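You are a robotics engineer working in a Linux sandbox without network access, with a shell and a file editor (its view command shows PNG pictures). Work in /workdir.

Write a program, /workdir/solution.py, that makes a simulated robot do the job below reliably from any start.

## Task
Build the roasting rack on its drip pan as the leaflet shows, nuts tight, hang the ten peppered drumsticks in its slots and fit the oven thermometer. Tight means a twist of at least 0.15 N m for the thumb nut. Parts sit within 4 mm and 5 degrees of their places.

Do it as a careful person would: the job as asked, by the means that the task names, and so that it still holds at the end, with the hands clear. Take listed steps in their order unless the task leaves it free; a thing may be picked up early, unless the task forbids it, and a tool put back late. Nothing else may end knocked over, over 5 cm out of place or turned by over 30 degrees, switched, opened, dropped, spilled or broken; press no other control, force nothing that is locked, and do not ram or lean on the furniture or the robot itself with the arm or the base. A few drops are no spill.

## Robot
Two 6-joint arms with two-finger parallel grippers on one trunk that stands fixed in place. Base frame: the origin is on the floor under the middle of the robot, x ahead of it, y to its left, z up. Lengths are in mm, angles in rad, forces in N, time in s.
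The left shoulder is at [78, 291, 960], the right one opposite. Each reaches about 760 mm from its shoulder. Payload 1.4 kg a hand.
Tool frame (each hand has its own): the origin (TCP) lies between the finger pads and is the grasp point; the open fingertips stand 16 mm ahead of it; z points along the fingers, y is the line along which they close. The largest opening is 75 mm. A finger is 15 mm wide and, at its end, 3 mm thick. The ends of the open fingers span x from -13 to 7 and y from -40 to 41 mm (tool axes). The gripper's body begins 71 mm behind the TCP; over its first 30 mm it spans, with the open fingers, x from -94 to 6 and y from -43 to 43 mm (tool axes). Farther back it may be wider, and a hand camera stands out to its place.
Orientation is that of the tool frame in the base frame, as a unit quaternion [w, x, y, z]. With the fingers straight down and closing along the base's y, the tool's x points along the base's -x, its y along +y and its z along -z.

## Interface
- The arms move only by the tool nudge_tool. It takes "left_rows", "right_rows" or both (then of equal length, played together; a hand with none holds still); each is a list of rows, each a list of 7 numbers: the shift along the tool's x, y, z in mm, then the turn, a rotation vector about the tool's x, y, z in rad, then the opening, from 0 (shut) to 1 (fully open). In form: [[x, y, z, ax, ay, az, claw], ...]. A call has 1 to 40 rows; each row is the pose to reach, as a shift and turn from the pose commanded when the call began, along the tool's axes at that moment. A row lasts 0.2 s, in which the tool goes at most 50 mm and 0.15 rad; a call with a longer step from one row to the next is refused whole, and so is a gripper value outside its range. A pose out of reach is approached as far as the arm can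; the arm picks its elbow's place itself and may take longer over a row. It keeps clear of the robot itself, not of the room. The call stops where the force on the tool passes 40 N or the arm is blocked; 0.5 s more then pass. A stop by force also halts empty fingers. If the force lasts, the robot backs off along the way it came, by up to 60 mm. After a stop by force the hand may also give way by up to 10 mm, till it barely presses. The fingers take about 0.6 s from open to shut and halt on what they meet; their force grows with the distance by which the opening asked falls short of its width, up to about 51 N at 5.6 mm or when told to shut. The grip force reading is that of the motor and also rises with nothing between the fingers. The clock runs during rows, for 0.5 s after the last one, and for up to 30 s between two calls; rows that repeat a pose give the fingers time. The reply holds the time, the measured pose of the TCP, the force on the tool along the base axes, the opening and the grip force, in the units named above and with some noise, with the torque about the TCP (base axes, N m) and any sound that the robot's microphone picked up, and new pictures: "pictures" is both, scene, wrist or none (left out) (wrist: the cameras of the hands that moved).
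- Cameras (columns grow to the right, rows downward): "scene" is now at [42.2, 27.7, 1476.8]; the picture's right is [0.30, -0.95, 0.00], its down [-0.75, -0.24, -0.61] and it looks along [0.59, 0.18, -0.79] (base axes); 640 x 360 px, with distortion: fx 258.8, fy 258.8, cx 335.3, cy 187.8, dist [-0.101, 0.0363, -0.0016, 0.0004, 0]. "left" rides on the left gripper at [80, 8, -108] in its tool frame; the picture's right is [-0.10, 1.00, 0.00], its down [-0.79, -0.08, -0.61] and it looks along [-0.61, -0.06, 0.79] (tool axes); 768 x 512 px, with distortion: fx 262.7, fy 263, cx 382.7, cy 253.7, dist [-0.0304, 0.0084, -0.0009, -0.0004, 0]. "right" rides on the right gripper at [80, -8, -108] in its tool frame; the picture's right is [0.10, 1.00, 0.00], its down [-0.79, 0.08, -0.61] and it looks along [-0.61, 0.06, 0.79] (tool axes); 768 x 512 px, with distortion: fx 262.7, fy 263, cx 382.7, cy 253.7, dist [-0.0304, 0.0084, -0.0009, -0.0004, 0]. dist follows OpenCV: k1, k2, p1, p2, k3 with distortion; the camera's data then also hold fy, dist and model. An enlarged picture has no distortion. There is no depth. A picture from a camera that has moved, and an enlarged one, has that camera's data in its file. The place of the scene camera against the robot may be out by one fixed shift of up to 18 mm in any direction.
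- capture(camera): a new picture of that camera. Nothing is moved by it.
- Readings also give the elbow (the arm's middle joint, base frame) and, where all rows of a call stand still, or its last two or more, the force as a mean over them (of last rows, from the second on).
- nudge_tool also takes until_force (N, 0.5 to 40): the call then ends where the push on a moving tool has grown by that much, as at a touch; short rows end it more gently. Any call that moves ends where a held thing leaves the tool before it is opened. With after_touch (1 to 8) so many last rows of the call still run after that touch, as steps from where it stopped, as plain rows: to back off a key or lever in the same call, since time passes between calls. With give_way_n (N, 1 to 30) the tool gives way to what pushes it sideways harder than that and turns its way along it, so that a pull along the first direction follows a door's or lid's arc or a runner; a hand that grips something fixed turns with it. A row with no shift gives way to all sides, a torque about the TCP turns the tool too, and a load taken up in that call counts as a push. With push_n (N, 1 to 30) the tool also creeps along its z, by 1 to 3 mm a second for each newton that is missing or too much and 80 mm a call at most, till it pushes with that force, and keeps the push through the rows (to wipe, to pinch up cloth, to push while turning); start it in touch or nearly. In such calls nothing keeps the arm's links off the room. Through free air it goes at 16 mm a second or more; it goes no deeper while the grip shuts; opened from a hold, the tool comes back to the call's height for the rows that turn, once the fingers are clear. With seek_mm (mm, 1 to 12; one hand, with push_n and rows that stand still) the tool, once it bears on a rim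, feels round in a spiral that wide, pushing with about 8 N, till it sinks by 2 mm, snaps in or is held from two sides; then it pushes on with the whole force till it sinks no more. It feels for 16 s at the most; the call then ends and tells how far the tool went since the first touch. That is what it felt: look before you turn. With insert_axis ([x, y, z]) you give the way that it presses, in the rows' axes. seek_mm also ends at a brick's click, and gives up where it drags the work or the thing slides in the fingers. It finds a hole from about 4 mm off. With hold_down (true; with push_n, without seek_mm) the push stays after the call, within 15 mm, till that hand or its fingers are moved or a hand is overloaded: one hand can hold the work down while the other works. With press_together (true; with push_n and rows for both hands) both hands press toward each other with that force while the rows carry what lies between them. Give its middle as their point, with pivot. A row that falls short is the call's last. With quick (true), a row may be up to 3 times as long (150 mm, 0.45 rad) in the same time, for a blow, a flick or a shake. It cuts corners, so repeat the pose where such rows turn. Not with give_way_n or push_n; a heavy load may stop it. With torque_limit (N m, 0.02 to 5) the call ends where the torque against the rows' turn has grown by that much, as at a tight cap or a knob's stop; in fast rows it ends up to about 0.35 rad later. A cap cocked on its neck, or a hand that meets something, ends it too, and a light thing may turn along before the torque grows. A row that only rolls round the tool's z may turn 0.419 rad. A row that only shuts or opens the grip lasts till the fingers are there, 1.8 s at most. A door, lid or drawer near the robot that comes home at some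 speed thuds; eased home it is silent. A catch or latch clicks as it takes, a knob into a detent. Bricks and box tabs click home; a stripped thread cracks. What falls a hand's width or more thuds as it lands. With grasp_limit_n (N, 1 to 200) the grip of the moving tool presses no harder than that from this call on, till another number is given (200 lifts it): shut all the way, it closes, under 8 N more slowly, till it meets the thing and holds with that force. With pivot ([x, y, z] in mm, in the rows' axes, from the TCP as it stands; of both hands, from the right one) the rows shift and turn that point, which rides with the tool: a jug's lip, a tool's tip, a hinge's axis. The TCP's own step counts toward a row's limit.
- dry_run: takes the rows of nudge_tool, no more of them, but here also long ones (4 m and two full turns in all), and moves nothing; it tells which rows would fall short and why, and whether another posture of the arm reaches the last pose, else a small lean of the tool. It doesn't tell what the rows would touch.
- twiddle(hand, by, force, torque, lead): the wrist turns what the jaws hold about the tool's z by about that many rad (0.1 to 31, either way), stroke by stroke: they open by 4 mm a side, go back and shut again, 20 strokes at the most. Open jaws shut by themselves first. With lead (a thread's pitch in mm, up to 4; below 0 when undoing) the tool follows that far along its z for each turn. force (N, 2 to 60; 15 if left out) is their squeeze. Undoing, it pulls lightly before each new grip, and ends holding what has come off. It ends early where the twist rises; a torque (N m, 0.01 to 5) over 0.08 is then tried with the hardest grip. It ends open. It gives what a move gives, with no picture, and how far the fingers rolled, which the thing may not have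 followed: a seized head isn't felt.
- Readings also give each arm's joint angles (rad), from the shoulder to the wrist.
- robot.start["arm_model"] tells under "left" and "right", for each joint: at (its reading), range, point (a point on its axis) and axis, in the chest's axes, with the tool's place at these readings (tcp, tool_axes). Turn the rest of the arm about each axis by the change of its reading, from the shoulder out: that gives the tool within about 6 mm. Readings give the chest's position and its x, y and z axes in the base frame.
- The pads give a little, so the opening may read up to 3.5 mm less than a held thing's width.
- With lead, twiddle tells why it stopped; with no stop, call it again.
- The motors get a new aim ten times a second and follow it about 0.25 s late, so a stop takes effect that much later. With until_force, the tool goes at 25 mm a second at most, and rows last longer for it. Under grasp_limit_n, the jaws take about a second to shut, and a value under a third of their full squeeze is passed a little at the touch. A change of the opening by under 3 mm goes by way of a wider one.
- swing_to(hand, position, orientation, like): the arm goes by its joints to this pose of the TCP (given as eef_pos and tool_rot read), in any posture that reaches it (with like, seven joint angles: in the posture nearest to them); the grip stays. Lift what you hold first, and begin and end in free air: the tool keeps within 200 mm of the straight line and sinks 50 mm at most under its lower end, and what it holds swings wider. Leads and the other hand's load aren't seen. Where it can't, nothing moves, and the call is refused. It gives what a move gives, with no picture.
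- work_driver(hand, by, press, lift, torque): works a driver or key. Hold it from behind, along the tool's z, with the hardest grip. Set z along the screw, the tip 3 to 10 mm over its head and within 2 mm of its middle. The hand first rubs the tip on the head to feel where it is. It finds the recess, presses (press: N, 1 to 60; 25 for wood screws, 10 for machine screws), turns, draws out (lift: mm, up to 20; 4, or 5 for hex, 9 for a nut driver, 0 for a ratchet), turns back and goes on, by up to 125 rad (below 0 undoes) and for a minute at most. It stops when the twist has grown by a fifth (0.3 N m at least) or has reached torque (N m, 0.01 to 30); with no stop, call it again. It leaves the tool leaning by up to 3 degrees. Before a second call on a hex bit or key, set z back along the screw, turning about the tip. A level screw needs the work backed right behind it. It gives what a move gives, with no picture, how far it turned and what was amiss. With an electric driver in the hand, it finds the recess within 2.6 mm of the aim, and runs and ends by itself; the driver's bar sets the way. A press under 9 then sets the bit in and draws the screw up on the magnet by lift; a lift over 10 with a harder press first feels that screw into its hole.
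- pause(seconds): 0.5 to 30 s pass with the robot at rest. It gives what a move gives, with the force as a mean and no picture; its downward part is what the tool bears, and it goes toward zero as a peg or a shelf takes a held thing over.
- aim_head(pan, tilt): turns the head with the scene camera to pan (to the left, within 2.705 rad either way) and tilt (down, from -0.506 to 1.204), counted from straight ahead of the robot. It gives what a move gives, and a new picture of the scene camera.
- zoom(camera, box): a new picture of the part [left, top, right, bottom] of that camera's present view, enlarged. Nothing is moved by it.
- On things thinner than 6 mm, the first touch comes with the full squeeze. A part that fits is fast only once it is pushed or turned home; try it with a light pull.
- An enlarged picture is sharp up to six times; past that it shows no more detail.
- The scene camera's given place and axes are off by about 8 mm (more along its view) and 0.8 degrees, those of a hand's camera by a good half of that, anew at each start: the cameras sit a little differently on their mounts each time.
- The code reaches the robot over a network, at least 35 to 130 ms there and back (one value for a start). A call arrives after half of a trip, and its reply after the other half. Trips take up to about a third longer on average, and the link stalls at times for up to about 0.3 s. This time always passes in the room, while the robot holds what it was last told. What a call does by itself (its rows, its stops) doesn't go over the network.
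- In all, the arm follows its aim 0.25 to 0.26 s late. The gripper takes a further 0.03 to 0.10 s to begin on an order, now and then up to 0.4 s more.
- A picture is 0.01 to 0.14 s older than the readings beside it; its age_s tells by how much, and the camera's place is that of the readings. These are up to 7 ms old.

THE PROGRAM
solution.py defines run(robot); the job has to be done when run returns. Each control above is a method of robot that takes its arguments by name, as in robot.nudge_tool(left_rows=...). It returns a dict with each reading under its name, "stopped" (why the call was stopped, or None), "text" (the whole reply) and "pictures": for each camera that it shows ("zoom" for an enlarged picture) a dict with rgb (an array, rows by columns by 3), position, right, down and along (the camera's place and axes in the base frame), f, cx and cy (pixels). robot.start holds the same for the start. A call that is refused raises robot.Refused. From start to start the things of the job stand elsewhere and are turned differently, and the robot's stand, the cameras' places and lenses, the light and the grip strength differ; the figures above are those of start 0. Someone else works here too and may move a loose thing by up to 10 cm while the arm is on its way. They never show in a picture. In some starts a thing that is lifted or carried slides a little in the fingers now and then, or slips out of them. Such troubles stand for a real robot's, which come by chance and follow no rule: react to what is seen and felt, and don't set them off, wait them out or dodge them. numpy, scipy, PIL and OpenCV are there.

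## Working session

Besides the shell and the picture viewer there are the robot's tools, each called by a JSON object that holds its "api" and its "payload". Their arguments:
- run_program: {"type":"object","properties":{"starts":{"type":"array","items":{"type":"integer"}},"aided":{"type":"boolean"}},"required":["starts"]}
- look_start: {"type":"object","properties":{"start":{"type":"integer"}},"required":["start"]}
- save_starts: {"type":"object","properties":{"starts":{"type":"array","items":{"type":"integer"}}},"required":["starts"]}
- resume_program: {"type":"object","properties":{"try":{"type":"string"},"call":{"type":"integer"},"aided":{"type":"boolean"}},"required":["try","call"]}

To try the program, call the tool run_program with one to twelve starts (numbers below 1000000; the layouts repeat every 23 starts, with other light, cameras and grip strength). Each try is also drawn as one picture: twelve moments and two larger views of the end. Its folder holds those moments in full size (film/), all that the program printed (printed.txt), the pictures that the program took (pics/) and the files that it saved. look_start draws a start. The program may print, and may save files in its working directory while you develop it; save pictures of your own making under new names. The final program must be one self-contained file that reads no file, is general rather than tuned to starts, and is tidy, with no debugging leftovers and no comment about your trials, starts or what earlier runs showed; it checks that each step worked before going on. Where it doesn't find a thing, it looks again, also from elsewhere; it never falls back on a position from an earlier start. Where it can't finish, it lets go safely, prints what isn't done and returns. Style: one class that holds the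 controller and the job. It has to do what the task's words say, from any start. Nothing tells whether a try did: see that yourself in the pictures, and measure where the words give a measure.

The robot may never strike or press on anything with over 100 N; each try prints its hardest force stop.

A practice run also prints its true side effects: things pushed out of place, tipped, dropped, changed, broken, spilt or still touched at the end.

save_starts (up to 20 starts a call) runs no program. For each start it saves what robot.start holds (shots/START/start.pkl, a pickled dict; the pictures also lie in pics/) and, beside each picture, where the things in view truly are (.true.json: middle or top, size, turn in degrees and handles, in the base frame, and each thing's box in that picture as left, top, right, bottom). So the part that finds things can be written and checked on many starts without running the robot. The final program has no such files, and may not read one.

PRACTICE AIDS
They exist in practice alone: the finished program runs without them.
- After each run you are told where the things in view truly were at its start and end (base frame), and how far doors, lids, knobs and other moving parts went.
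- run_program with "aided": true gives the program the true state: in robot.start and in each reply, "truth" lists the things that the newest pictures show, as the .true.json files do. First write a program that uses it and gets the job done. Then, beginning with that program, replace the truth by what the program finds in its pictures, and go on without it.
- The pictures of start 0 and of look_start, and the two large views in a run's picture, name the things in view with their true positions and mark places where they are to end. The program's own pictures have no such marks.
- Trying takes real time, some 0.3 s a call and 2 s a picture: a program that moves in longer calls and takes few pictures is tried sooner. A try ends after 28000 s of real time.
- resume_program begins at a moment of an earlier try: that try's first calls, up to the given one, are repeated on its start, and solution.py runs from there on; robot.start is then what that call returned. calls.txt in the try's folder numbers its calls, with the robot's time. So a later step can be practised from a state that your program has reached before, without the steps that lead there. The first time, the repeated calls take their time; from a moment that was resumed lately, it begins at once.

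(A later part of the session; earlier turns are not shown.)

```bash
cd /workdir/src; cat c_parts.py
```

```text
# The parts. Each has its z axis along its length, pointing up once it is fitted.

def leg_edges(eye, step):
    corners = np.array([[1, 1], [-1, 1], [-1, -1], [1, -1]]) * LEG_HALF
    edges = [line_edges((*corner, 0), (*corner, LEG_LENGTH), int(30 / step) + 2) for corner in corners
             if ((eye[:2] - corner) * corner > 0).any()]
    for z, shows in ((0, eye[2] < 0), (LEG_LENGTH, eye[2] > LEG_LENGTH)):
        end = rectangle_edges((0, 0, z), (LEG_HALF, LEG_HALF), step)
        edges.append(end[faces(eye, end) | shows])
    tip = LEG_LENGTH + STUD_LENGTH
    stud = turned_edges(((LEG_LENGTH + 2, 2.9), (tip, 2.9)), eye, step, ((tip, 2.9),))
    return np.vstack(edges + [stud])


def turned_edges(profile, eye, step, rings):
    """What shows from the eye of a turned shape: the outline of its (height, radius) profile, and these rings."""
    heights, radii = np.array(profile, float).T
    edges = [np.zeros((0, 6))] + [ring_edges((0, 0, z), radius, int(6 * radius / step) + 4) for z, radius in rings]
    for (low, inner), (high, outer) in zip(profile, profile[1:]):
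        cosine = (inner + (eye[2] - low) * (outer - inner) / max(high - low, 1e-3)) / max(np.hypot(*eye[:2]), 1e-3)
        if high - low > 1 and abs(cosine) < 1:
            for angle in np.arctan2(eye[1], eye[0]) + np.array([-1, 1]) * np.arccos(cosine):
                outward = np.array([np.cos(angle), np.sin(angle), 0])
                edges.append(line_edges(inner * outward + low * UP, outer * outward + high * UP, int((high - low) / step) + 1))
    edges = np.vstack(edges)
    sight = eye - edges[:, :3]
    passed = edges[:, None, :3] + (sight / np.linalg.norm(sight, axis=1)[:, None])[:, None] * np.geomspace(1.5, 110, 22)[:, None]
    width = np.interp(passed[..., 2], heights, radii, left=0, right=0)
    hidden = (np.hypot(passed[..., 0], passed[..., 1]) < width - 0.3) & (passed[..., 2] < heights[-1] - 0.1)
    edges = edges[~hidden.any(1)]
    # Edges that fall together in the picture count once.
    across = unit(np.cross(eye, UP + 1e-3))
    cells = edges[:, :3] @ np.c_[across, np.cross(across, unit(eye))] // (0.8 * step)
    return edges[np.unique(cells @ [1, 1000], return_index=True)[1]]


def turned(profile, rings, flatness=1.0):
    """The outline function of a turned shape, which may be flattened along its x axis."""
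    sizes = np.array([flatness, 1, 1])
    return lambda eye, step: turned_edges(profile, eye / sizes, step, rings) * np.tile(sizes, 2)


def plate_edges(eye, step):
    outline = plate_outline(3 * step)
    boss = turned_edges(((0, BOSS_RADIUS), (BOSS_HEIGHT, BOSS_RADIUS)), eye, step, ((BOSS_HEIGHT, BOSS_RADIUS),))
    return np.vstack([outline[~faces(eye, outline)], boss] + [ring_edges((*corner, 0), 4, 10) for corner in CORNERS])


def socket_edges(eye, step):
    return np.vstack([rectangle_edges((0, 0, 0), (half, half), step) for half in (10.5, 6.6)])


def best_guess(random, sight, tips, misses):
    """The change of a part's place that is most likely to let its tips in, after they were stopped at these offsets.

    The place is least sure along the line of sight."""
    if not misses:
        return np.zeros(6)
    along = unit(sight * [1, 1, 0])
    spread = np.array([np.r_[1.0 * along, 0, 0, 0], np.r_[0.65 * np.cross(UP, along), 0, 0, 0], [0, 0, 0, 0, 0, 0.003]])
    changes = random.normal(size=(1500, 3)) * random.choice([1, 1, 2.2], (1500, 1)) @ spread
    offsets = changes[:, None, :2] + changes[:, None, 5:] * np.cross(UP, tips)[:, :2]

    def chances(tried):
        return 0.85 * np.exp(-np.linalg.norm(offsets - tried[:, None], axis=-1).max(-1) ** 4)

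    return changes[np.argmax(chances(offsets[:300]) @ np.prod(1 - chances(np.array(misses)), 0))]


def grey(colour):
    return (colour[..., 1] > 0.85 * colour[..., 0]) & (colour[..., 2] > 0.85 * colour[..., 1])


def pale(colour):
    bright = colour[..., 1] > 0.6 * np.percentile(colour[..., 1], 99)
    return bright & (colour[..., 1] > 0.75 * colour[..., 0]) & (colour[..., 2] > 0.73 * colour[..., 1])


def red(colour):
    return (colour[..., 1] < 0.75 * colour[..., 0]) & (colour[..., 2] > 0.8 * colour[..., 1])


def holds_on(solids, grips, spins=(0,)):
    """Ways to hold a part, as tool poses in its frame, in runs of leans from 0 to 350 degrees.

    A grip is: which solid, the height on the axis, the width there, how far ahead of the TCP it lies, a cost,
    and the degrees by which the jaws are tilted toward the part's axis, if they are. A part that is taken with
    the jaws aslant is squared up by them."""
    rows, about, lean = grid(np.arange(len(grips)), np.array(spins) * DEG, np.arange(0, 360, 10) * DEG)
    solid, height, width, depth, cost, tilt = np.array([(*grip, 0)[:6] for grip in grips], float)[rows].T
    takes, tools = (frame(height[:, None] * UP, spin(0, each * DEG) @ pointing(about, lean)) @ frame(-depth[:, None] * UP)
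                    for each in (tilt, np.round(tilt / 90) * 90))
    for k, tool in enumerate(takes):
        balls = gripper_balls("left", width[k] + 3)
        others = [box(frame((0, 0, z)), half, radius) for j, (z, half, radius) in enumerate(solids) if j != solid[k]]
        own = [box(frame((0, 0, z)), half, radius) for z, half, radius in solids]
        centres = placed(tool, balls[:, :3])
        gaps = np.where(balls[:, 2] < -60, distances(centres, own) - 4, distances(centres, others)) - balls[:, 3]
        cost[k] += np.inf if gaps.min() < 2 else 0
    return Record(takes=takes, tools=tools, heights=height, widths=width, costs=cost)


def planned(part, hold, tool, end, place, final):
    """A move: a part is taken at a tool pose and brought, at another, to a place. The holds of both hands are counted through."""
    holds = part.kind.holds
    hand, hold = divmod(hold, len(holds.costs))
    return Record(part=part, hand=HANDS[hand], height=holds.heights[hold], width=holds.widths[hold],
                  tool=tool, end=end, place=place, final=final)


def end_on(kind, holds):
    """Whether a hand's camera sees a part, at these poses in the tool frame, along its axis, so that its tilt does not show."""
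    return np.abs(unit(placed(inverse(holds), [CAMERA_PLACE])[..., 0, :] - kind.middle * UP)[..., 2]) > 0.89


def kind_of(name, solids, grips=((0, 0, 0, 0, 0),), spins=(0,), **traits):
    usual = dict(count=1, alike=24, landmark=0, squeeze=200, lift=40, depth=16, hover=16, tries=7, tolerance=4, on_top=True, plain=0.33)
    return Record(name=name, solids=solids, holds=holds_on(solids, grips, spins), **{**usual, **traits})


# outline: its edges as seen from a place. solids: swollen boxes (height of the middle, half sizes, swelling).
# tint: a colour that makes up the share 'tinted' within reach of the height 'middle' on its axis; busy: the reach
# within which it shows edges. rests: the tilts, in degrees, at which it can lie, with the height of that middle and
# the headings that look different; wobble: how far off such a tilt it may be. alike: into how many like sectors a
# turn about its axis falls. landmark: one in how many of its edges helps to place a camera while it is loose.
# squeeze and lift: the force and the height with which it is picked up.
# depth: how far it slips into its place; mouth: the edges of what it slips into or over; hover: the gap from which
# it is lined up, so many tries at the most. doubt: the spread of its pose once it is in its place; tolerance: how far off that it may be seen;
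# on_top: whether only what shows of it over the plate counts there; plain: the least score with which it shows.
LEG = kind_of("leg", count=4, outline=leg_edges, solids=((75, (6, 6, 75), 0.5), (156, (0, 0, 7), 2)),
              tint=grey, middle=148, reach=6, tinted=0.2, busy=5, landmark=1,
              rests=((90, 6, range(0, 360, 5)),), wobble=0.008, alike=4,
              grips=((0, 115, 12, 6, 0), (0, 100, 12, 11, 0.5), (0, 85, 12, 11, 1)), weight=0.15, lift=72,
              depth=SOCKET_TOP - PAN_FLOOR, mouth=socket_edges, hover=38, doubt=(2, 2, 3, 0.008, 0.008, 0.02), tolerance=7,
              on_top=False, plain=0.17)
# The hand's camera has to see a held leg's foot.
LEG.holds.costs += np.clip(np.arccos(unit(inverse(LEG.holds.tools)[:, :3, 3] - CAMERA_PLACE) @ CAMERA_AXIS) / DEG - 34, 0, 6) ** 2 / 4
PLATE = kind_of("plate", outline=plate_edges, solids=((-1.5, (156, 68, 0), 2), (12, (0, 0, 4), 12)),
                tint=grey, middle=0, reach=60, tinted=0.75, busy=8, landmark=1,
                rests=((0, 14, range(0, 180, 3)),), wobble=0.008, alike=2,
                grips=((1, 16, 24, 6, 0),), spins=range(0, 180, 45), weight=0.8, doubt=(0.7, 0.7, 2, 0.012, 0.012, 0.005))
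NUT = kind_of("nut", count=4, solids=((7.5, (4, 4, 0), 8),),
              outline=turned(((0, 7.9), (5.6, 7.9), (5.6, 11.9), (14, 11.9), (14.8, 11)), ((0, 3.25), (0, 7.9), (5.7, 11.9), (14.8, 10.95), (14.8, 3.25))),
              middle=10, rests=((0, 10, [0]), (90, 12, range(0, 360, 20)), (180, 5, [0]), (57.5, 12.2, range(0, 360, 15))), wobble=0.04,
              grips=((0, 10, 24, 9, 0), (0, 10, 24, 11.5, 1.2), (0, 10, 24, 14, 3), (0, 7.5, 15, 9, 4, 90), (0, 7.5, 15, 9, 4, -90)),
              weight=0.03, depth=6.7, mouth=turned(((-13, 2.85), (-1, 2.85), (0, 2.2)), ((-13, 4), (0, 2.2))),
              doubt=(0.7, 0.7, 3, 0.003, 0.003, 0.01))
DRUMSTICK = kind_of("drumstick", count=10,
                    outline=turned(((-114, 8), (-108, 16.7), (-98, 21.4), (-86, 23.4), (-74, 22.2), (-62, 18.7), (-48, 14), (-34, 9.5),
                                    (-22, 7.4), (-8, 6.9), (-1, 7), (0, 11), (3.5, 14.2), (11.7, 14.2), (16, 10.5)),
                                   ((-114, 8), (0, 11), (16, 10.5)), 0.855),
                    solids=((8, (4, 4, 0), 9), (-20, (0, 0, 16), 7), (-55, (0, 0, 5), 15), (-86, (0, 0, 5), 22)),
                    tint=pale, middle=-80, reach=12, tinted=0.5, busy=16, landmark=5,
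                    rests=((93, 18.5, range(0, 360, 6)),), wobble=0.008,
                    grips=[(0, KNUCKLE, 28, 8, (tilt / 9.5) ** 2, tilt) for tilt in (0, 15, -15, 27, -27)], weight=0.1, squeeze=4.5, lift=6,
                    doubt=(2, 7, 0.4, 0.012, 0.012, 0.25), tolerance=2.8, plain=0.27)
# A drumstick has least far to swing in the fingers if its thick end lies on the camera's side.
DRUMSTICK.holds.costs += 8 * (DRUMSTICK.holds.tools[:, 2, 0] > 0)
THERMOMETER = kind_of("thermometer", solids=((33, (0, 0, 31), 2.5), (73, (13, 13, 0), 7)),
                      outline=turned(((0, 0.5), (4, 2), (66, 2), (68, 22), (80, 22)), ((68, 22), (80, 22))),
                      tint=grey, middle=73, reach=22, tinted=0.05, busy=14,
                      rests=((72, 23, range(0, 360, 8)), (90, 22, range(0, 360, 8)), (180, 7, [0]), (63, 28, range(0, 360, 8)),
                             (160, 13, range(0, 360, 30))), wobble=0.05,
                      grips=((1, 74, 44, 6, 0), (1, 74, 44, 12, 0.8), (0, 55, 4, 12, 2), (0, 45, 4, 9, 0.5), (0, 25, 4, 9, 1),
                             (0, 8, 4, 11, 3), *((0, 8 + abs(tilt) * 0.6, 4, 12, 6, tilt) for tilt in (-38, -30, 30, 38))),
                      weight=0.04, lift=80,
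                      depth=STEM_LENGTH, mouth=turned(((-BOSS_HEIGHT, BOSS_RADIUS), (0, BOSS_RADIUS)), ((0, BOSS_RADIUS), (0, 2.6))),
                      hover=14, tries=3, doubt=(0.8, 0.8, 2.5, 0.02, 0.02, 0.01))
THERMOMETER.holds.costs += 3 * end_on(THERMOMETER, inverse(THERMOMETER.holds.tools))
POST = kind_of("post", outline=turned(((0, 12), (70, 12)), ((70, 12), (70, 3.5))), solids=((32, (3, 3, 28), 10),),
               tint=red, middle=68, reach=8, tinted=0.3, busy=8, landmark=3, rests=((0, 68, [0]),), wobble=0.005)

# Where a leg can stand: in the holders moulded on the mat, and in the pan's sockets.
HOLDERS, SOCKETS = frame(np.array(grid((-35, 30), (-335, -400), [MAT_TOP])).T), frame(np.c_[CORNERS, np.full(4, PAN_FLOOR)])
# The leaflet's steps: each part with its place on the pan.
STEPS = ([(LEG, socket) for socket in SOCKETS] + [(PLATE, frame((0, 0, PLATE_TOP)))]
         + [(NUT, frame((*corner, PLATE_TOP))) for corner in CORNERS]
         + [(DRUMSTICK, frame((x, y, PLATE_TOP), spin(2, np.pi / 2))) for y in (SLOT_SEAT, -SLOT_SEAT) for x in SLOTS]
         + [(THERMOMETER, frame((0, 0, PLATE_TOP + BOSS_HEIGHT - STEM_LENGTH)))])


def part_at(kind, pose, fitted=False):
    return Record(kind=kind, pose=pose, fitted=fitted, tight=False, allowance=0)


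def resting_spread(kind):
    return np.diag([3.5, 3.5, {"nut": 2.5, "drumstick": 0.5}.get(kind.name, 1), kind.wobble, kind.wobble, 0.07]) ** 2


def part_edges(kind, pose, eye, step):
    return edges_at(pose, kind.outline(placed(inverse(pose), [eye])[0], step))


def part_boxes(kind, pose):
    return [box(pose @ frame((0, 0, z)), half, radius) for z, half, radius in kind.solids]


def part_balls(kind, pose):
    balls = []
    for z, half, radius in kind.solids:
        slim = max(half[:2]) < 8
        spans = [np.zeros(1) if slim and axis < 2 else np.linspace(-size, size, int(np.ceil(size / (6 if slim else 14))) + 1)
                 for axis, size in enumerate(half)]
        centres = placed(pose, np.array(grid(*spans)).T + z * UP)
        balls.append(np.c_[centres, np.full(len(centres), radius + slim * 1.2 * half[0])])
    return np.vstack(balls)


def surroundings(kind, pose, margin):
    """Points that enclose a part, with a margin."""
    balls = part_balls(kind, pose)
    return (balls[:, None, :3] + np.vstack([np.eye(3), -np.eye(3)]) * (balls[:, None, 3:] + margin)).reshape(-1, 3)


def knuckle_of(poses):
    return poses[..., :3, 3] + KNUCKLE * poses[..., :3, 2]


def hanging(knuckles, across):
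    """The poses of drumsticks that swing down from their knuckles about these axes."""
    forward = unit(np.cross(across, UP))
    axes = np.stack([forward, across, np.cross(forward, across)], -1)
    return frame(knuckles - KNUCKLE * axes[..., 2], axes)


def swung(view, pose):
    """A held drumstick's pose in the tool frame, swung and shifted between the pads to where the view shows it."""
    swing, aside, slip = grid(np.arange(-48, 49, 3) * DEG, np.arange(-12, 13, 3) * DEG, np.arange(-6, 7, 3))
    knuckles = knuckle_of(pose) + slip[:, None] * np.cross((0, 1, 0), CAMERA_AXIS)
    poses = frame(knuckles, spin(0, aside) @ spin(1, swing) @ pose[:3, :3]) @ frame(-KNUCKLE * UP)
    scores = pose_scores(view, edge_field(view.soft, 2.5), DRUMSTICK, poses)
    return poses[np.argmax(scores - 0.06 * np.hypot(swing, 2 * aside) - 0.004 * np.abs(slip))]


def knuckle_holds(knuckles, headings, leans):
    return frame(knuckles, pointing(headings, leans)) @ frame((0, 0, -8))


def nut_holds(nut, headings, lean):
    """Tool poses round an upright nut, at which the fingertips stay just above its underside."""
    return frame(nut[:3, 3] + (5 + 7 * np.cos(lean) + 8 * np.sin(lean)) * UP, pointing(headings, lean)) @ frame((2, 0, -9))


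def middle_of(kind, poses):
    return poses[..., :3, 3] + kind.middle * poses[..., :3, 2]


def posed(kind, middles, axes):
    return frame(middles - kind.middle * axes[..., 2], axes)


def moved_about_middle(kind, pose, change):
    return posed(kind, middle_of(kind, pose) + change[..., :3], turn(change[..., 3:]) @ pose[..., :3, :3])


def rested(kind, pose):
    """The pose, tilted about its middle to the nearest way of resting."""
    tilt = np.arccos(np.clip(pose[2, 2], -1, 1))
    nearest = min((rest[0] * DEG for rest in kind.rests), key=lambda rest: abs(rest - tilt))
    return moved_about_middle(kind, pose, np.r_[0, 0, 0, (nearest - tilt) * unit(np.cross(UP, pose[:3, 2]))])


def pose_scores(view, field, kind, poses, step=5):
    """How well the part, at each of these poses, explains edges in the view."""
    eyes = ((view.pose[:3, 3] - poses[:, :3, 3])[:, None] @ poses[:, :3, :3])[:, 0]
    sectors = np.round(5 * eyes / np.linalg.norm(eyes, axis=1)[:, None]) @ [1, 16, 256]
    scores = np.zeros(len(poses))
    for sector in np.unique(sectors):
        group = sectors == sector
        scores[group] = edge_scores(view, field, edges_at(poses[group], kind.outline(eyes[group].mean(0), step)))
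    return scores


def fit_part(views, kind, pose, spread, boxes=(), reaches=(5, 3, 2)):
    """Fits a part's pose, of which the spread is given about its middle, to its edges in the views."""
    outlines = {}
    for view in views:
        edges = kind.outline(placed(inverse(pose), [view.pose[:3, 3]])[0], 2.5)
        outlines[id(view)] = edges[in_sight(view.pose[:3, 3], placed(pose, edges[:, :3]), boxes)]
    fit = fit_edges(views, lambda change, view: edges_at(moved_about_middle(kind, pose, change), outlines[id(view)]), spread, reaches)
    fit.pose = moved_about_middle(kind, pose, fit.values)
    return fit


def apart(kind, poses, scores, gap, most):
    """The best poses, no two of which are alike."""
    ends = np.hstack([middle_of(kind, poses), 30 * poses[:, :3, 2]])
    chosen, scores = [], scores.copy()
    while len(chosen) < most and scores.max(initial=-1) > 0:
        chosen.append(np.argmax(scores))
        scores[np.linalg.norm(ends - ends[chosen[-1]], axis=1) < gap] = -1
    return poses[chosen]


def search(view, kind, spots, random, most):
    """Parts that rest at any of these spots on the ground, as fits, the best first."""
    if not len(spots):
        return []
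    scale = view.focal / np.median(np.linalg.norm(spots - view.pose[:3, 3], axis=1))
    if kind is NUT:
        return search_nuts(view, spots, scale, random, most + 2)
    field, shown = edge_field(view.soft, max(1, 0.9 * scale)), view.mask == 0
    tinted = cv2.GaussianBlur((kind.tint(view.soft + 4) & shown).astype(np.float32), (0, 0), kind.reach * scale / 2)
    busy = cv2.GaussianBlur(np.linalg.norm(field, axis=2) * shown, (0, 0), kind.busy * scale)
    likely = ((tinted > kind.tinted) & (busy > 0.03 + 0.5 / kind.busy)).astype(np.uint8)
    poses = []
    for tilt, height, headings in kind.rests:
        pixels = project(view, spots + height * UP)
        middles = spots[(sample(likely, pixels) > 0) & in_view(view, pixels)] + height * UP
        poses += [posed(kind, middles, spin(2, heading * DEG) @ spin(1, tilt * DEG)) for heading in headings]
    poses = np.concatenate(poses)
    if not len(poses):
        return []
    poses = apart(kind, poses, pose_scores(view, edge_field(view.soft, 2 * scale), kind, poses, 9), 14, 6 * most + 24)
    for size in (1, 0.5):
        tried = moved_about_middle(kind, poses[:, None], size * random.normal(size=(len(poses), 40, 6)) * [2, 2, 0, 0, 0, 0.05])
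        scores = pose_scores(view, field, kind, tried.reshape(-1, 4, 4)).reshape(-1, 40)
        poses = tried[np.arange(len(poses)), scores.argmax(1)]
    fits = [fit_part([view], kind, pose, resting_spread(kind), (), (3, 2, 2)) for pose in apart(kind, poses, scores.max(1), 10, 2 * most + 6)]
    for fit in fits:
        fit.score = pose_scores(view, field, kind, fit.pose[None], 2.5)[0]
    return sorted(fits, key=lambda fit: -fit.score)


def search_nuts(view, spots, scale, random, most):
    """The same for nuts, at a scale in pixels per mm. Each patch of brass is tried in every way of resting."""
    brass = cv2.GaussianBlur(np.clip(np.log((view.soft[..., 1] + 3) / (view.soft[..., 2] + 3)), 0.3, 1.3), (0, 0), 0.5 * scale)
    rough, fine = edge_field(np.float32(40 * scale) * brass[..., None], scale), edge_field(view.soft * np.float32(max(1, scale / 3)), max(1, scale / 2))
    pixels = project(view, spots + 9 * UP)
    patches = sample(cv2.GaussianBlur(brass, (0, 0), 5 * scale) - cv2.GaussianBlur(brass, (0, 0), 14 * scale), pixels) * in_view(view, pixels)
    fits = []
    while len(fits) < most and patches.max() > 0.06:
        away = np.linalg.norm(pixels - pixels[patches.argmax()], axis=1) / scale
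        near = spots[np.argsort(away)[:min(200, (away < 11).sum())]]
        poses = np.array([posed(NUT, near + height * UP, spin(2, heading * DEG) @ spin(1, tilt * DEG))
                          for tilt, height, headings in NUT.rests for heading in headings])
        for field, size in ((rough, 0.8), (fine, 0.4), (fine, 0)):
            scores = pose_scores(view, field, NUT, poses.reshape(-1, 4, 4), 2.5).reshape(poses.shape[:2])
            poses = poses[np.arange(len(poses)), scores.argmax(1)]
            poses = moved_about_middle(NUT, poses[:, None], size * random.normal(size=(len(poses), 60, 6)) * [2, 2, 0, 0, 0, 0.12])
        tried = [fit_part([view], NUT, pose, resting_spread(NUT)) for pose in poses[np.argsort(-scores.max(1))[:14], 0]]
        for fit in tried:
            fit.score = pose_scores(view, fine, NUT, fit.pose[None], 2.5)[0] + patches.max() - 0.2
        fits.append(max(tried, key=lambda fit: fit.score + fit.share))
        patches[away < 17] = 0
    return sorted(fits, key=lambda fit: -fit.score)


def refit(view, kind, pose, spread, boxes, random):
    """Fits a part that should be near a pose, also if it is some way off."""
    fit = fit_part([view], kind, pose, spread, boxes)
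    for stages in (((2, 3), (0.8, 2), (0.4, 1.2)), ((5, 5), (2, 3), (0.8, 2), (0.4, 1.2))):
        if fit.share < 0.85:
            changes = np.zeros((1, 6))
            for size, blur in stages:
                changes = changes[random.integers(len(changes), size=800)] + size * random.multivariate_normal(np.zeros(6), spread, 800)
                scores = pose_scores(view, edge_field(view.soft, blur * view.scale), kind, moved_about_middle(kind, pose, changes))
                changes = changes[np.argsort(-scores)[:20]]
            second = fit_part([view], kind, moved_about_middle(kind, pose, changes[0]), 2 * spread, boxes, (4, 3, 2))
            oddness = np.sqrt(changes[0] @ np.linalg.solve(spread, changes[0]))
            fit = second if second.share > fit.share + 0.04 + 0.018 * oddness else fit
    return fit


def fit_in_place(view, kind, pose, boxes, random):
    """Fits a part that should be in its place on the rack; the fit also has a score of how plainly it shows."""
    eye, doubt = view.pose[:3, 3], np.array(kind.doubt)

    def shown(at):
        edges = part_edges(kind, at, eye, 2)
        return edges[in_sight(eye, edges[:, :3], boxes) & (edges[:, 2] > PLATE_TOP - 2 if kind.on_top else True)]

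    edges, shifts = shown(pose), random.uniform(-3, 3, (1500, 3)) * doubt[:3]
    if len(edges) < 12:
        return Record(pose=pose, score=0)
    for blur in (1.4, 0.7):
        field = edge_field(view.soft, blur * view.scale)
        scores = edge_scores(view, field, edges_at(frame(shifts), edges[::len(edges) // 150 + 1])) - 0.003 * np.linalg.norm(shifts, axis=1)
        best = shifts[np.argsort(-scores)[:20]]
        shifts = best[random.integers(20, size=400)] + random.normal(size=(400, 3)) * np.minimum(doubt[:3] / 2, 1)
    fit = fit_part([view], kind, shifted(pose, best[0]), np.minimum(doubt, 2), boxes, (3, 2, 2))
    fit.score = edge_scores(view, field, shown(fit.pose)[None])[0]
    if kind is DRUMSTICK:
        # The knuckle is lighter than the plate between the slots.
        spots = placed(fit.pose, ring_edges((0, 0, 14), 7, 24)[:, :3]), np.array(grid(pose[0, 3] + np.array([-27, 27]), pose[1, 3] * np.linspace(0.4, 1.3, 9), [PLATE_TOP])).T
        knuckle, plate = (np.median(sample(view.soft, project(view, each))[:, 1]) for each in spots)
        fit.score *= knuckle > 1.08 * plate
    return fit


def standing_leg(view, stand, play):
    """The pose of a leg at a stand, in which it can lean by so much; None if it does not show. Only its top is grey: its sides mirror."""
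    edges = LEG.outline(placed(inverse(stand), [view.pose[:3, 3]])[0], 1.5)
    poses = stand @ frame(axes=turn(np.array(grid(*[np.arange(-play, play + 0.001, 0.004)] * 2, [0])).T))
    tops = placed(poses, np.array(grid((-4, 0, 4), (-4, 0, 4), [LEG_LENGTH])).T)
    poses = poses[grey(sample(view.soft, project(view, tops)) + 4).mean(1) > 0.75]
    on_top, field = edges[:, 2] > LEG_LENGTH - 1, edge_field(view.soft, 1)
    scores = sum(edge_scores(view, field, edges_at(poses, edges[some])) for some in (on_top, ~on_top & (edges[:, 2] > 35)))
    return poses[scores.argmax()] if scores.max(initial=0) > 0.5 else None


def lying_leg(view, pose):
    """A lying leg's pose, with the stud at the end where it shows; None unless it is grey all along and, but for the pan, not beside."""
    along = placed(pose, np.linspace(8, LEG_LENGTH - 8, 16)[:, None] * UP) + 5 * UP
    flanks = (along[:, None] + np.array([[-18], [18]]) * np.cross(UP, pose[:3, 2])).reshape(-1, 3)
    inside, beside = (grey(sample(view.soft, project(view, each)) + 4) for each in (along, flanks))
    if inside.mean() < 0.75 or (beside & ~over_pan(flanks)).mean() > 0.3:
        return None
    shifts = frame(np.array(grid(np.arange(-1, 1.1), np.arange(-2, 2.1), np.arange(-3, 3.1))).T)
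    both, scores = [pose, pose @ frame(LEG_LENGTH * UP, spin(0, np.pi))], []
    for each in both:
        edges = LEG.outline(placed(inverse(each), [view.pose[:3, 3]])[0], 1.5)
        scores.append(edge_scores(view, edge_field(view.soft, 1), edges_at(each @ shifts, edges[edges[:, 2] > LEG_LENGTH + 1])).max())
    return both[np.argmax(scores)]


def traced_to_foot(view, hold):
    """A held leg's pose, turned between the pads till its foot lies where its near face is first seen to end."""
    edges = part_edges(LEG, hold, view.pose[:3, 3], 0.6)
    across = (np.abs(edges[:, 4]) > 0.7) & (np.abs(edges[:, 1] - hold[1, 3]) < 4)
    foot = edges[across & (np.abs(placed(inverse(hold), edges[:, :3])[:, 2]) < 0.1), :3]
    if not len(foot):
        return hold
    turns = frame((0, 0, 8), spin(1, np.arange(-0.13, 0.1, 0.002))) @ frame((0, 0, -8))
    colours = sample(view.soft, project(view, placed(turns, foot))).mean(1)
    steps = colours[9:-3] - colours[3:-9]
    sudden = np.flatnonzero(np.linalg.norm(2 * steps - colours[12:] + colours[:-12], axis=1) > 5.5)
    if not len(sudden):
        return hold
    return turns[6 + sudden[0] + np.argmax(np.linalg.norm(steps[sudden[0]:sudden[0] + 14], axis=1))] @ hold


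def find_leaflet(view):
    """The pose of the leaflet, a grey card that leans back on the yellow wood behind the mat."""
    x, y, yaw = grid(np.arange(195, 300, 4), np.arange(-120, 121, 4), np.arange(-21, 22, 1.5) * DEG)
    poses = frame(np.c_[x, y, np.full(len(x), TABLE_TOP + 2)], spin(2, yaw) @ spin(1, -60 * DEG))
    field = edge_field(np.log(view.soft + 10) @ np.float32([[150], [0], [-150]]), 1.5)
    return poses[np.argmax(edge_scores(view, field, edges_at(poses, rectangle_edges((148, 0, 0), (148, 210), 30))))]


def finger_boxes(opening):
    """The fingers, in the tool frame."""
    return [block((back, side * (opening / 2 + 1) - (side < 0) * thick, low), (7, side * (opening / 2 + 1) + (side > 0) * thick, high))
            for side in (-1, 1) for low, high, back, thick in ((0, 15, -12, 3), (-15, 0, -25, 6), (-40, -15, -45, 12))]


RACK = corners_of((-170, -95, PAN_FLOOR), (170, 95, PLATE_TOP + 20))
UNSEEN = ("ground", "pan", "leaflet", "robot", "unexplored")
FIXTURES = UNSEEN + ("holders", "sockets")
```

```bash
cd /workdir/src; cat d_arm.py
```

```text
class Trouble(Exception):
    """A step that did not work."""


class RackBuilder:
    def __init__(self, robot):
        self.robot, self.troubles = robot, (Trouble, robot.Refused)
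        self.random = np.random.default_rng(1)
        self.site = self.mat = self.leaflet = self.head_error = np.eye(4)
        self.gains = {camera: np.ones(3) for camera in HANDS + ("scene",)}
        self.obstacles = {}
        self.parts, self.vain_spots = [], []
        self.arms = {hand: Record(errors=ERROR_PRIOR[0].copy(), covariance=np.diag(ERROR_PRIOR[1] ** 2),
                                  opening=FULL_OPENING, direction=np.zeros(6), trim=np.zeros((2, 6)), seen_at=None,
                                  in_step=True, aim=np.eye(4), spurned=[], part=None, hold=None, grip_width=None,
                                  source=None, lifted=None) for hand in HANDS}
        self.note(robot.start)
        for hand, arm in self.arms.items():
            arm.command = arm.read
            arm.mount = inverse(arm.read) @ camera_pose(robot.start["pictures"][hand])

    # The arms' readings, and where the arms truly are

    def call(self, control, **arguments):
        return self.note(getattr(self.robot, control)(**arguments))

    def note(self, reply):
        for hand, arm in self.arms.items():
            if hand + "_eef_pos" in reply:
                axes = Rotation.from_quat(np.roll(reply[hand + "_tool_rot"], -1)).as_matrix()
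                arm.read = frame(reply[hand + "_eef_pos"], axes)
                arm.width = reply[hand + "_gripper_width"]
                arm.force, arm.torque = np.array(reply[hand + "_ft_force"]), np.array(reply[hand + "_wrist_torque"])
        return reply

    def load(self, hand):
        part = self.arms[hand].part
        return 0.0 if part is None else part.kind.weight

    def held(self, hand, tools=None):
        """The held part's pose, now or at these tool poses."""
        arm = self.arms[hand]
        tools = self.tool(hand) if tools is None else tools
        return hanging(knuckle_of(tools @ arm.hold), tools[..., :3, 1]) if arm.part.kind is DRUMSTICK else tools @ arm.hold

    def motor_joints(self, hand):
        return joints_for(shifted(self.arms[hand].read, -SHOULDER[hand]))

    def lead(self, hand):
        """How far each joint's command is ahead of the joint."""
        return joints_for(shifted(self.arms[hand].command, -SHOULDER[hand])) - self.motor_joints(hand)

    def joint_errors(self, hand, joints, lead, errors=None):
        errors = self.arms[hand].errors if errors is None else errors
        offset, sag, slack, lag, passing = errors[:30].reshape(5, 6)
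        torques = gravity_torques(joints, self.load(hand))
        return offset + passing + sag * torques + slack * np.tanh(torques / 0.1) + lag * np.tanh(lead / 0.003)

    def joints(self, hand, errors=None):
        joints = self.motor_joints(hand)
        return joints + self.joint_errors(hand, joints, self.lead(hand), errors)

    def shoulder(self, hand, errors=None):
        errors = self.arms[hand].errors if errors is None else errors
        return inverse(self.site) @ frame(SHOULDER[hand] + errors[SHOULDER_SHIFT])

    def tool(self, hand, errors=None):
        return self.shoulder(hand, errors) @ link_frames(self.joints(hand, errors))[-1]

    def camera(self, hand, errors=None):
        errors = self.arms[hand].errors if errors is None else errors
        return self.tool(hand, errors) @ nudged(self.arms[hand].mount, errors[MOUNT])

    def solve(self, hand, poses):
        return joints_for(inverse(self.shoulder(hand)) @ poses)

    def margin(self, hand, joints):
        return np.minimum(joint_margin(joints), joint_margin(joints - self.arms[hand].errors[:6]))

    def reachable(self, hand, way):
        """A way from where the tool is, as far as the arm can follow it."""
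        margins = self.margin(hand, self.solve(hand, way))
        return way[np.cumprod(margins >= min(0.02, margins[0])).astype(bool)]

    # Planning

    def boxes(self, skip=()):
        """The things around, without the fixtures of these names and without these parts."""
        boxes = [each for name, group in self.obstacles.items() if name not in skip for each in group]
        for part in self.parts:
            if part.pose is not None and not any(part is other for other in skip):
                boxes += part_boxes(part.kind, part.pose)
        return boxes

    def clearance(self, hand, joints, boxes, opening, graded=False):
        """For each set of joint angles: the least gap between the boxes and the arm with its load.

        Graded, the load is left out, and a gap counts for less the farther it is from the fingertips."""
        frames, part = self.shoulder(hand) @ np.array(link_frames(joints)), self.arms[hand].part
        groups = [(frames[link], balls) for link, balls in ARM_BALLS + ((6, gripper_balls(hand, opening)),)]
        if part is not None and not graded:
            groups.append((self.held(hand, frames[6]), part_balls(part.kind, np.eye(4))))
        centres = np.concatenate([placed(poses, balls[:, :3]) for poses, balls in groups], -2)
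        gaps = distances(centres, boxes) - np.concatenate([balls[:, 3] for _, balls in groups])
        if graded:
            gaps /= 1 + np.minimum(np.linalg.norm(centres - placed(frames[6], [(0, 0, 12)]), axis=-1), 200) / 70
        return gaps.min(-1)

    def strain(self, hand, ways, boxes, opening, least=2.0):
        """How tight each way, a stack of tool poses, is for the arm; infinite where it cannot be taken.

        A way that begins near a pose at which the arm has just met with trouble counts as tighter."""
        joints = self.solve(hand, ways)
        margin = self.margin(hand, joints).min(-1)
        room = np.where(margin > 0.07, 8.0, -1)
        for k in range(ways.shape[1]):
            left = np.flatnonzero(room > least)
            for some in np.array_split(left, len(left) // 500 + 1) if len(left) else ():
                room[some] = np.minimum(room[some], self.clearance(hand, joints[some, k], boxes, opening, graded=True))
        awkward = 0.25 * np.abs(joints[:, 0, 4:]).sum(1) + 2 * np.exp(-np.maximum(margin, 0) / 0.12)
        for pose in self.arms[hand].spurned:
            awkward += 4 * np.exp(-((((ways[:, 0] - pose) / [0.4, 0.4, 0.4, 150]) ** 2).sum((1, 2))))
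        return np.where(room > least, 6 / np.maximum(room, 0.5) + awkward, np.inf)

    def route(self, hand, goal, gap=16):
        """Corner points, as joint angles, of a way to the goal that keeps this gap, or a narrow one if it must."""
        lever = np.array([450, 450, 400, 250, 170, 110])
        ends = np.array([self.joints(hand), goal])
        around = self.boxes(), max(self.arms[hand].opening, self.arms[hand].width)
        tightness = self.clearance(hand, ends, *around) - 1.5

        def free(joints):
            away = np.linalg.norm((joints[:, None] - ends) * lever, axis=2)
            return self.clearance(hand, joints, *around) > np.minimum(gap, (tightness + gap / 270 * away).min(1))

        def passable(a, b):
            return free(np.linspace(a, b, int(np.linalg.norm((b - a) * lever) / 18) + 3)).all()

        if passable(*ends):
            return ends
        scatter = self.random.normal(size=(400, 6)) * self.random.choice([40, 80, 160], (400, 1)) / lever
        nodes = ends[0] + (ends[1] - ends[0]) * np.clip(self.random.uniform(-0.4, 1.4, (400, 1)), 0, 1) + scatter
        tools = link_frames(np.linspace(*ends, 5))[-1]
        lifts = np.array([(back, up) for back in (0, 50) for up in (25, 50, 90, 130, 170, 220)])
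        lifted = shifted(tools[:, None], lifts[:, 1:] * UP - lifts[:, :1] * tools[:, None, :3, 2])
        nodes = np.vstack([joints_for(lifted.reshape(-1, 4, 4)), nodes])
        nodes = nodes[self.margin(hand, nodes) > 0.07]
        nodes = np.vstack([ends, nodes[free(nodes)]])
        lengths = np.linalg.norm((nodes[:, None] - nodes) * lever, axis=2) + 40
        checked = set()
        for _ in range(400):
            previous = dijkstra(lengths, indices=1, return_predecessors=True)[1]
            way = [0]
            while way[-1] > 1 or len(way) == 1:
                way.append(previous[way[-1]])
            if way[-1] != 1:
                break
            for a, b in zip(way, way[1:]):
                if (a, b) not in checked and not passable(nodes[a], nodes[b]):
                    lengths[a, b] = lengths[b, a] = np.inf
                    break
                checked.add((a, b))
            else:
                return nodes[way]
        if gap > 6:
            return self.route(hand, goal, 6)
        raise Trouble("no free way for the %s arm" % hand)

    # Moving

    def send(self, hand, commands, **options):
        """Plays commanded tool poses, given in the base frame."""
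        arm = self.arms[hand]
        limit = np.array([48, 0.145]) * (3 if options.get("quick") else 1)
        poses = [arm.command]
        for pose in commands:
            step = np.linalg.norm(difference(pose, poses[-1]).reshape(2, 3), axis=1)
            poses.extend(between(poses[-1], pose, int((step / limit).max()) + 1))
        poses = np.array(poses[1:])
        while len(poses):
            relative = inverse(arm.command) @ poses[:40]
            turns = turn_of(relative[:, :3, :3])
            count = np.argmax(np.r_[np.linalg.norm(turns, axis=1) > 2.8, True])
            rows = np.c_[relative[:, :3, 3], turns, np.full(len(turns), arm.opening / FULL_OPENING)][:count]
            reply = self.call("nudge_tool", **{hand + "_rows": rows.tolist()}, **options)
            arm.command, poses = poses[count - 1], poses[count:]
            if reply["stopped"] or "short" in reply["text"]:
                arm.command, arm.in_step = arm.read, False
                raise Trouble("the %s arm was stopped: %s" % (hand, reply["stopped"] or "it cannot get there"))

    def follow(self, hand, path, learn=0.3, opening=None, onward=False, **options):
        """Goes along true joint angles, leading each joint by its friction and its errors, and learns a share of its miss.

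        An opening is set first. Onward, a joint is only turned round where the path itself turns it."""
        arm, load = self.arms[hand], self.load(hand)
        if np.isnan(path).any():
            raise Trouble("a way leaves the %s arm's reach" % hand)
        if not arm.in_step:
            self.get_in_step(hand)
        start = last = path[0] if onward else self.joints(hand)
        directions = []
        for joints in path:
            moving = np.abs(joints - last) > 4e-4
            arm.direction, last = np.where(moving, np.sign(joints - last), arm.direction), np.where(moving, joints, last)
            directions.append(arm.direction)
        directions = np.array(directions)
        motors = path - self.joint_errors(hand, path - arm.errors[:6], directions)
        motors += directions * friction_play(gravity_torques(motors, load)) + load_lead(motors, load)
        motors += np.where(directions > 0, arm.trim[1], arm.trim[0])
        commands = list(shifted(link_frames(motors)[-1], SHOULDER[hand]))
        if opening not in (None, arm.opening):
            arm.opening, commands = opening, [arm.command] + commands
        self.send(hand, commands, **options)
        if learn and arm.in_step:
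            miss = np.clip(path[-1] - self.joints(hand), -0.02, 0.02) * (np.abs(path - start).max(0) > 4e-4)
            arm.trim[(arm.direction > 0).astype(int), np.arange(6)] += learn * miss
            arm.trim = np.clip(arm.trim, -0.03, 0.03)

    def get_in_step(self, hand):
        """After a stop the commanded pose is unknown; this sets it anew."""
        arm = self.arms[hand]
        joints, sign = self.motor_joints(hand), MIRROR[hand]
        like = [sign * joints[0], joints[1], 0, joints[2], joints[3], sign * joints[4] + np.pi / 2, sign * joints[5]]
        pose = arm.read
        try:
            self.call("swing_to", hand=hand, position=pose[:3, 3].tolist(), like=[float(v) for v in like],
                      orientation=np.roll(Rotation.from_matrix(pose[:3, :3]).as_quat(), 1).tolist())
            arm.command, arm.in_step = pose, True
        except self.robot.Refused:
            arm.in_step = False

    def travel(self, hand, goal, pace=1.0):
        """Takes the tool to a pose, or the arm to joint angles, through free air."""
        goal = goal if goal.ndim == 1 else self.solve(hand, goal)
        if self.margin(hand, goal) < 0.01:
            raise Trouble("a pose is out of the %s arm's reach" % hand)
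        self.arms[hand].aim = self.shoulder(hand) @ link_frames(goal)[-1]
        corners, path = self.route(hand, goal), []
        for a, b in zip(corners, corners[1:]):
            tools = link_frames(np.linspace(a, b, 9))[-1]
            steps = np.array([np.linalg.norm(difference(*pair).reshape(2, 3), axis=1) for pair in zip(tools, tools[1:])])
            path.extend(a + (b - a) * eased(int(8 * (steps / [44, 0.13]).max() / pace) + 1)[:, None])
        self.follow(hand, np.array(path + path[-1:]))

    def glide(self, hand, goal):
        """Goes along a straight line if that is free, which keeps the jaws level."""
        joints = self.solve(hand, between(self.tool(hand), goal, 16))
        if self.margin(hand, joints).min() > 0.03 and self.clearance(hand, joints, self.boxes(), self.arms[hand].width).min() > 2:
            self.slide(hand, goal, step=24)
        else:
            self.travel(hand, goal, pace=0.6)

    def slide(self, hand, goal, step=12.0, learn=0.3):
        """Takes the tool along a straight line."""
        start = self.tool(hand)
        length, angle = np.linalg.norm(difference(goal, start).reshape(2, 3), axis=1)
        path = self.solve(hand, between(start, goal, int(max(length, angle * 300) / step) + 1))
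        if self.margin(hand, path)[-1] < 0:
            raise Trouble("a line leaves the %s arm's reach" % hand)
        self.follow(hand, np.vstack([path[0] + 0.7 * (self.joints(hand) - path[0]), path]), learn)

    def settle(self, hand, goal, tolerance, tips=((0, 0, 10),), tries=3, height=1.0):
        """Creeps down to a pose, each joint from one side only, until these points of the tool are where the goal has them."""
        end, above = self.solve(hand, shifted(goal, np.array([[0], [5]]) * UP))
        sides = np.where(np.abs(above - end) < 1e-5, -self.arms[hand].direction, np.sign(above - end))
        path = end + sides * np.maximum(np.abs(above - end), 0.007) * np.r_[1, np.linspace(1, 0, 9)][:, None]
        for _ in range(tries):
            self.follow(hand, path, learn=0.7)
            if np.linalg.norm((placed(goal, tips) - placed(self.tool(hand), tips)) * [1, 1, height], axis=1).max() < tolerance:
                break

    def plumb(self, hand, tool, start, end, step=2.5):
        """Goes straight down or up from one height over a tool pose to another."""
        heights = np.linspace(start, end, int(abs(end - start) / step) + 2)
        self.follow(hand, self.solve(hand, shifted(tool, heights[:, None] * UP)), learn=0, onward=True)

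    def set_jaws(self, hand, opening, force=None):
        """Opens the jaws to a width, or shuts them with a force; returns the width that they reach."""
        arm = self.arms[hand]
        arm.opening = float(np.clip(opening, 0, FULL_OPENING))
        self.send(hand, [arm.command], **({} if force is None else {"grasp_limit_n": force}))
        return arm.width

    def park(self, but=None):
        """Takes the arms out of the way, but for one."""
        for hand in HANDS:
            resting = np.array([-MIRROR[hand] * 1.1, -0.1, 1.55, 1.1, 0, 0])
            if hand != but and np.abs(self.joints(hand) - resting).max() > 0.15:
                self.travel(hand, resting)
```

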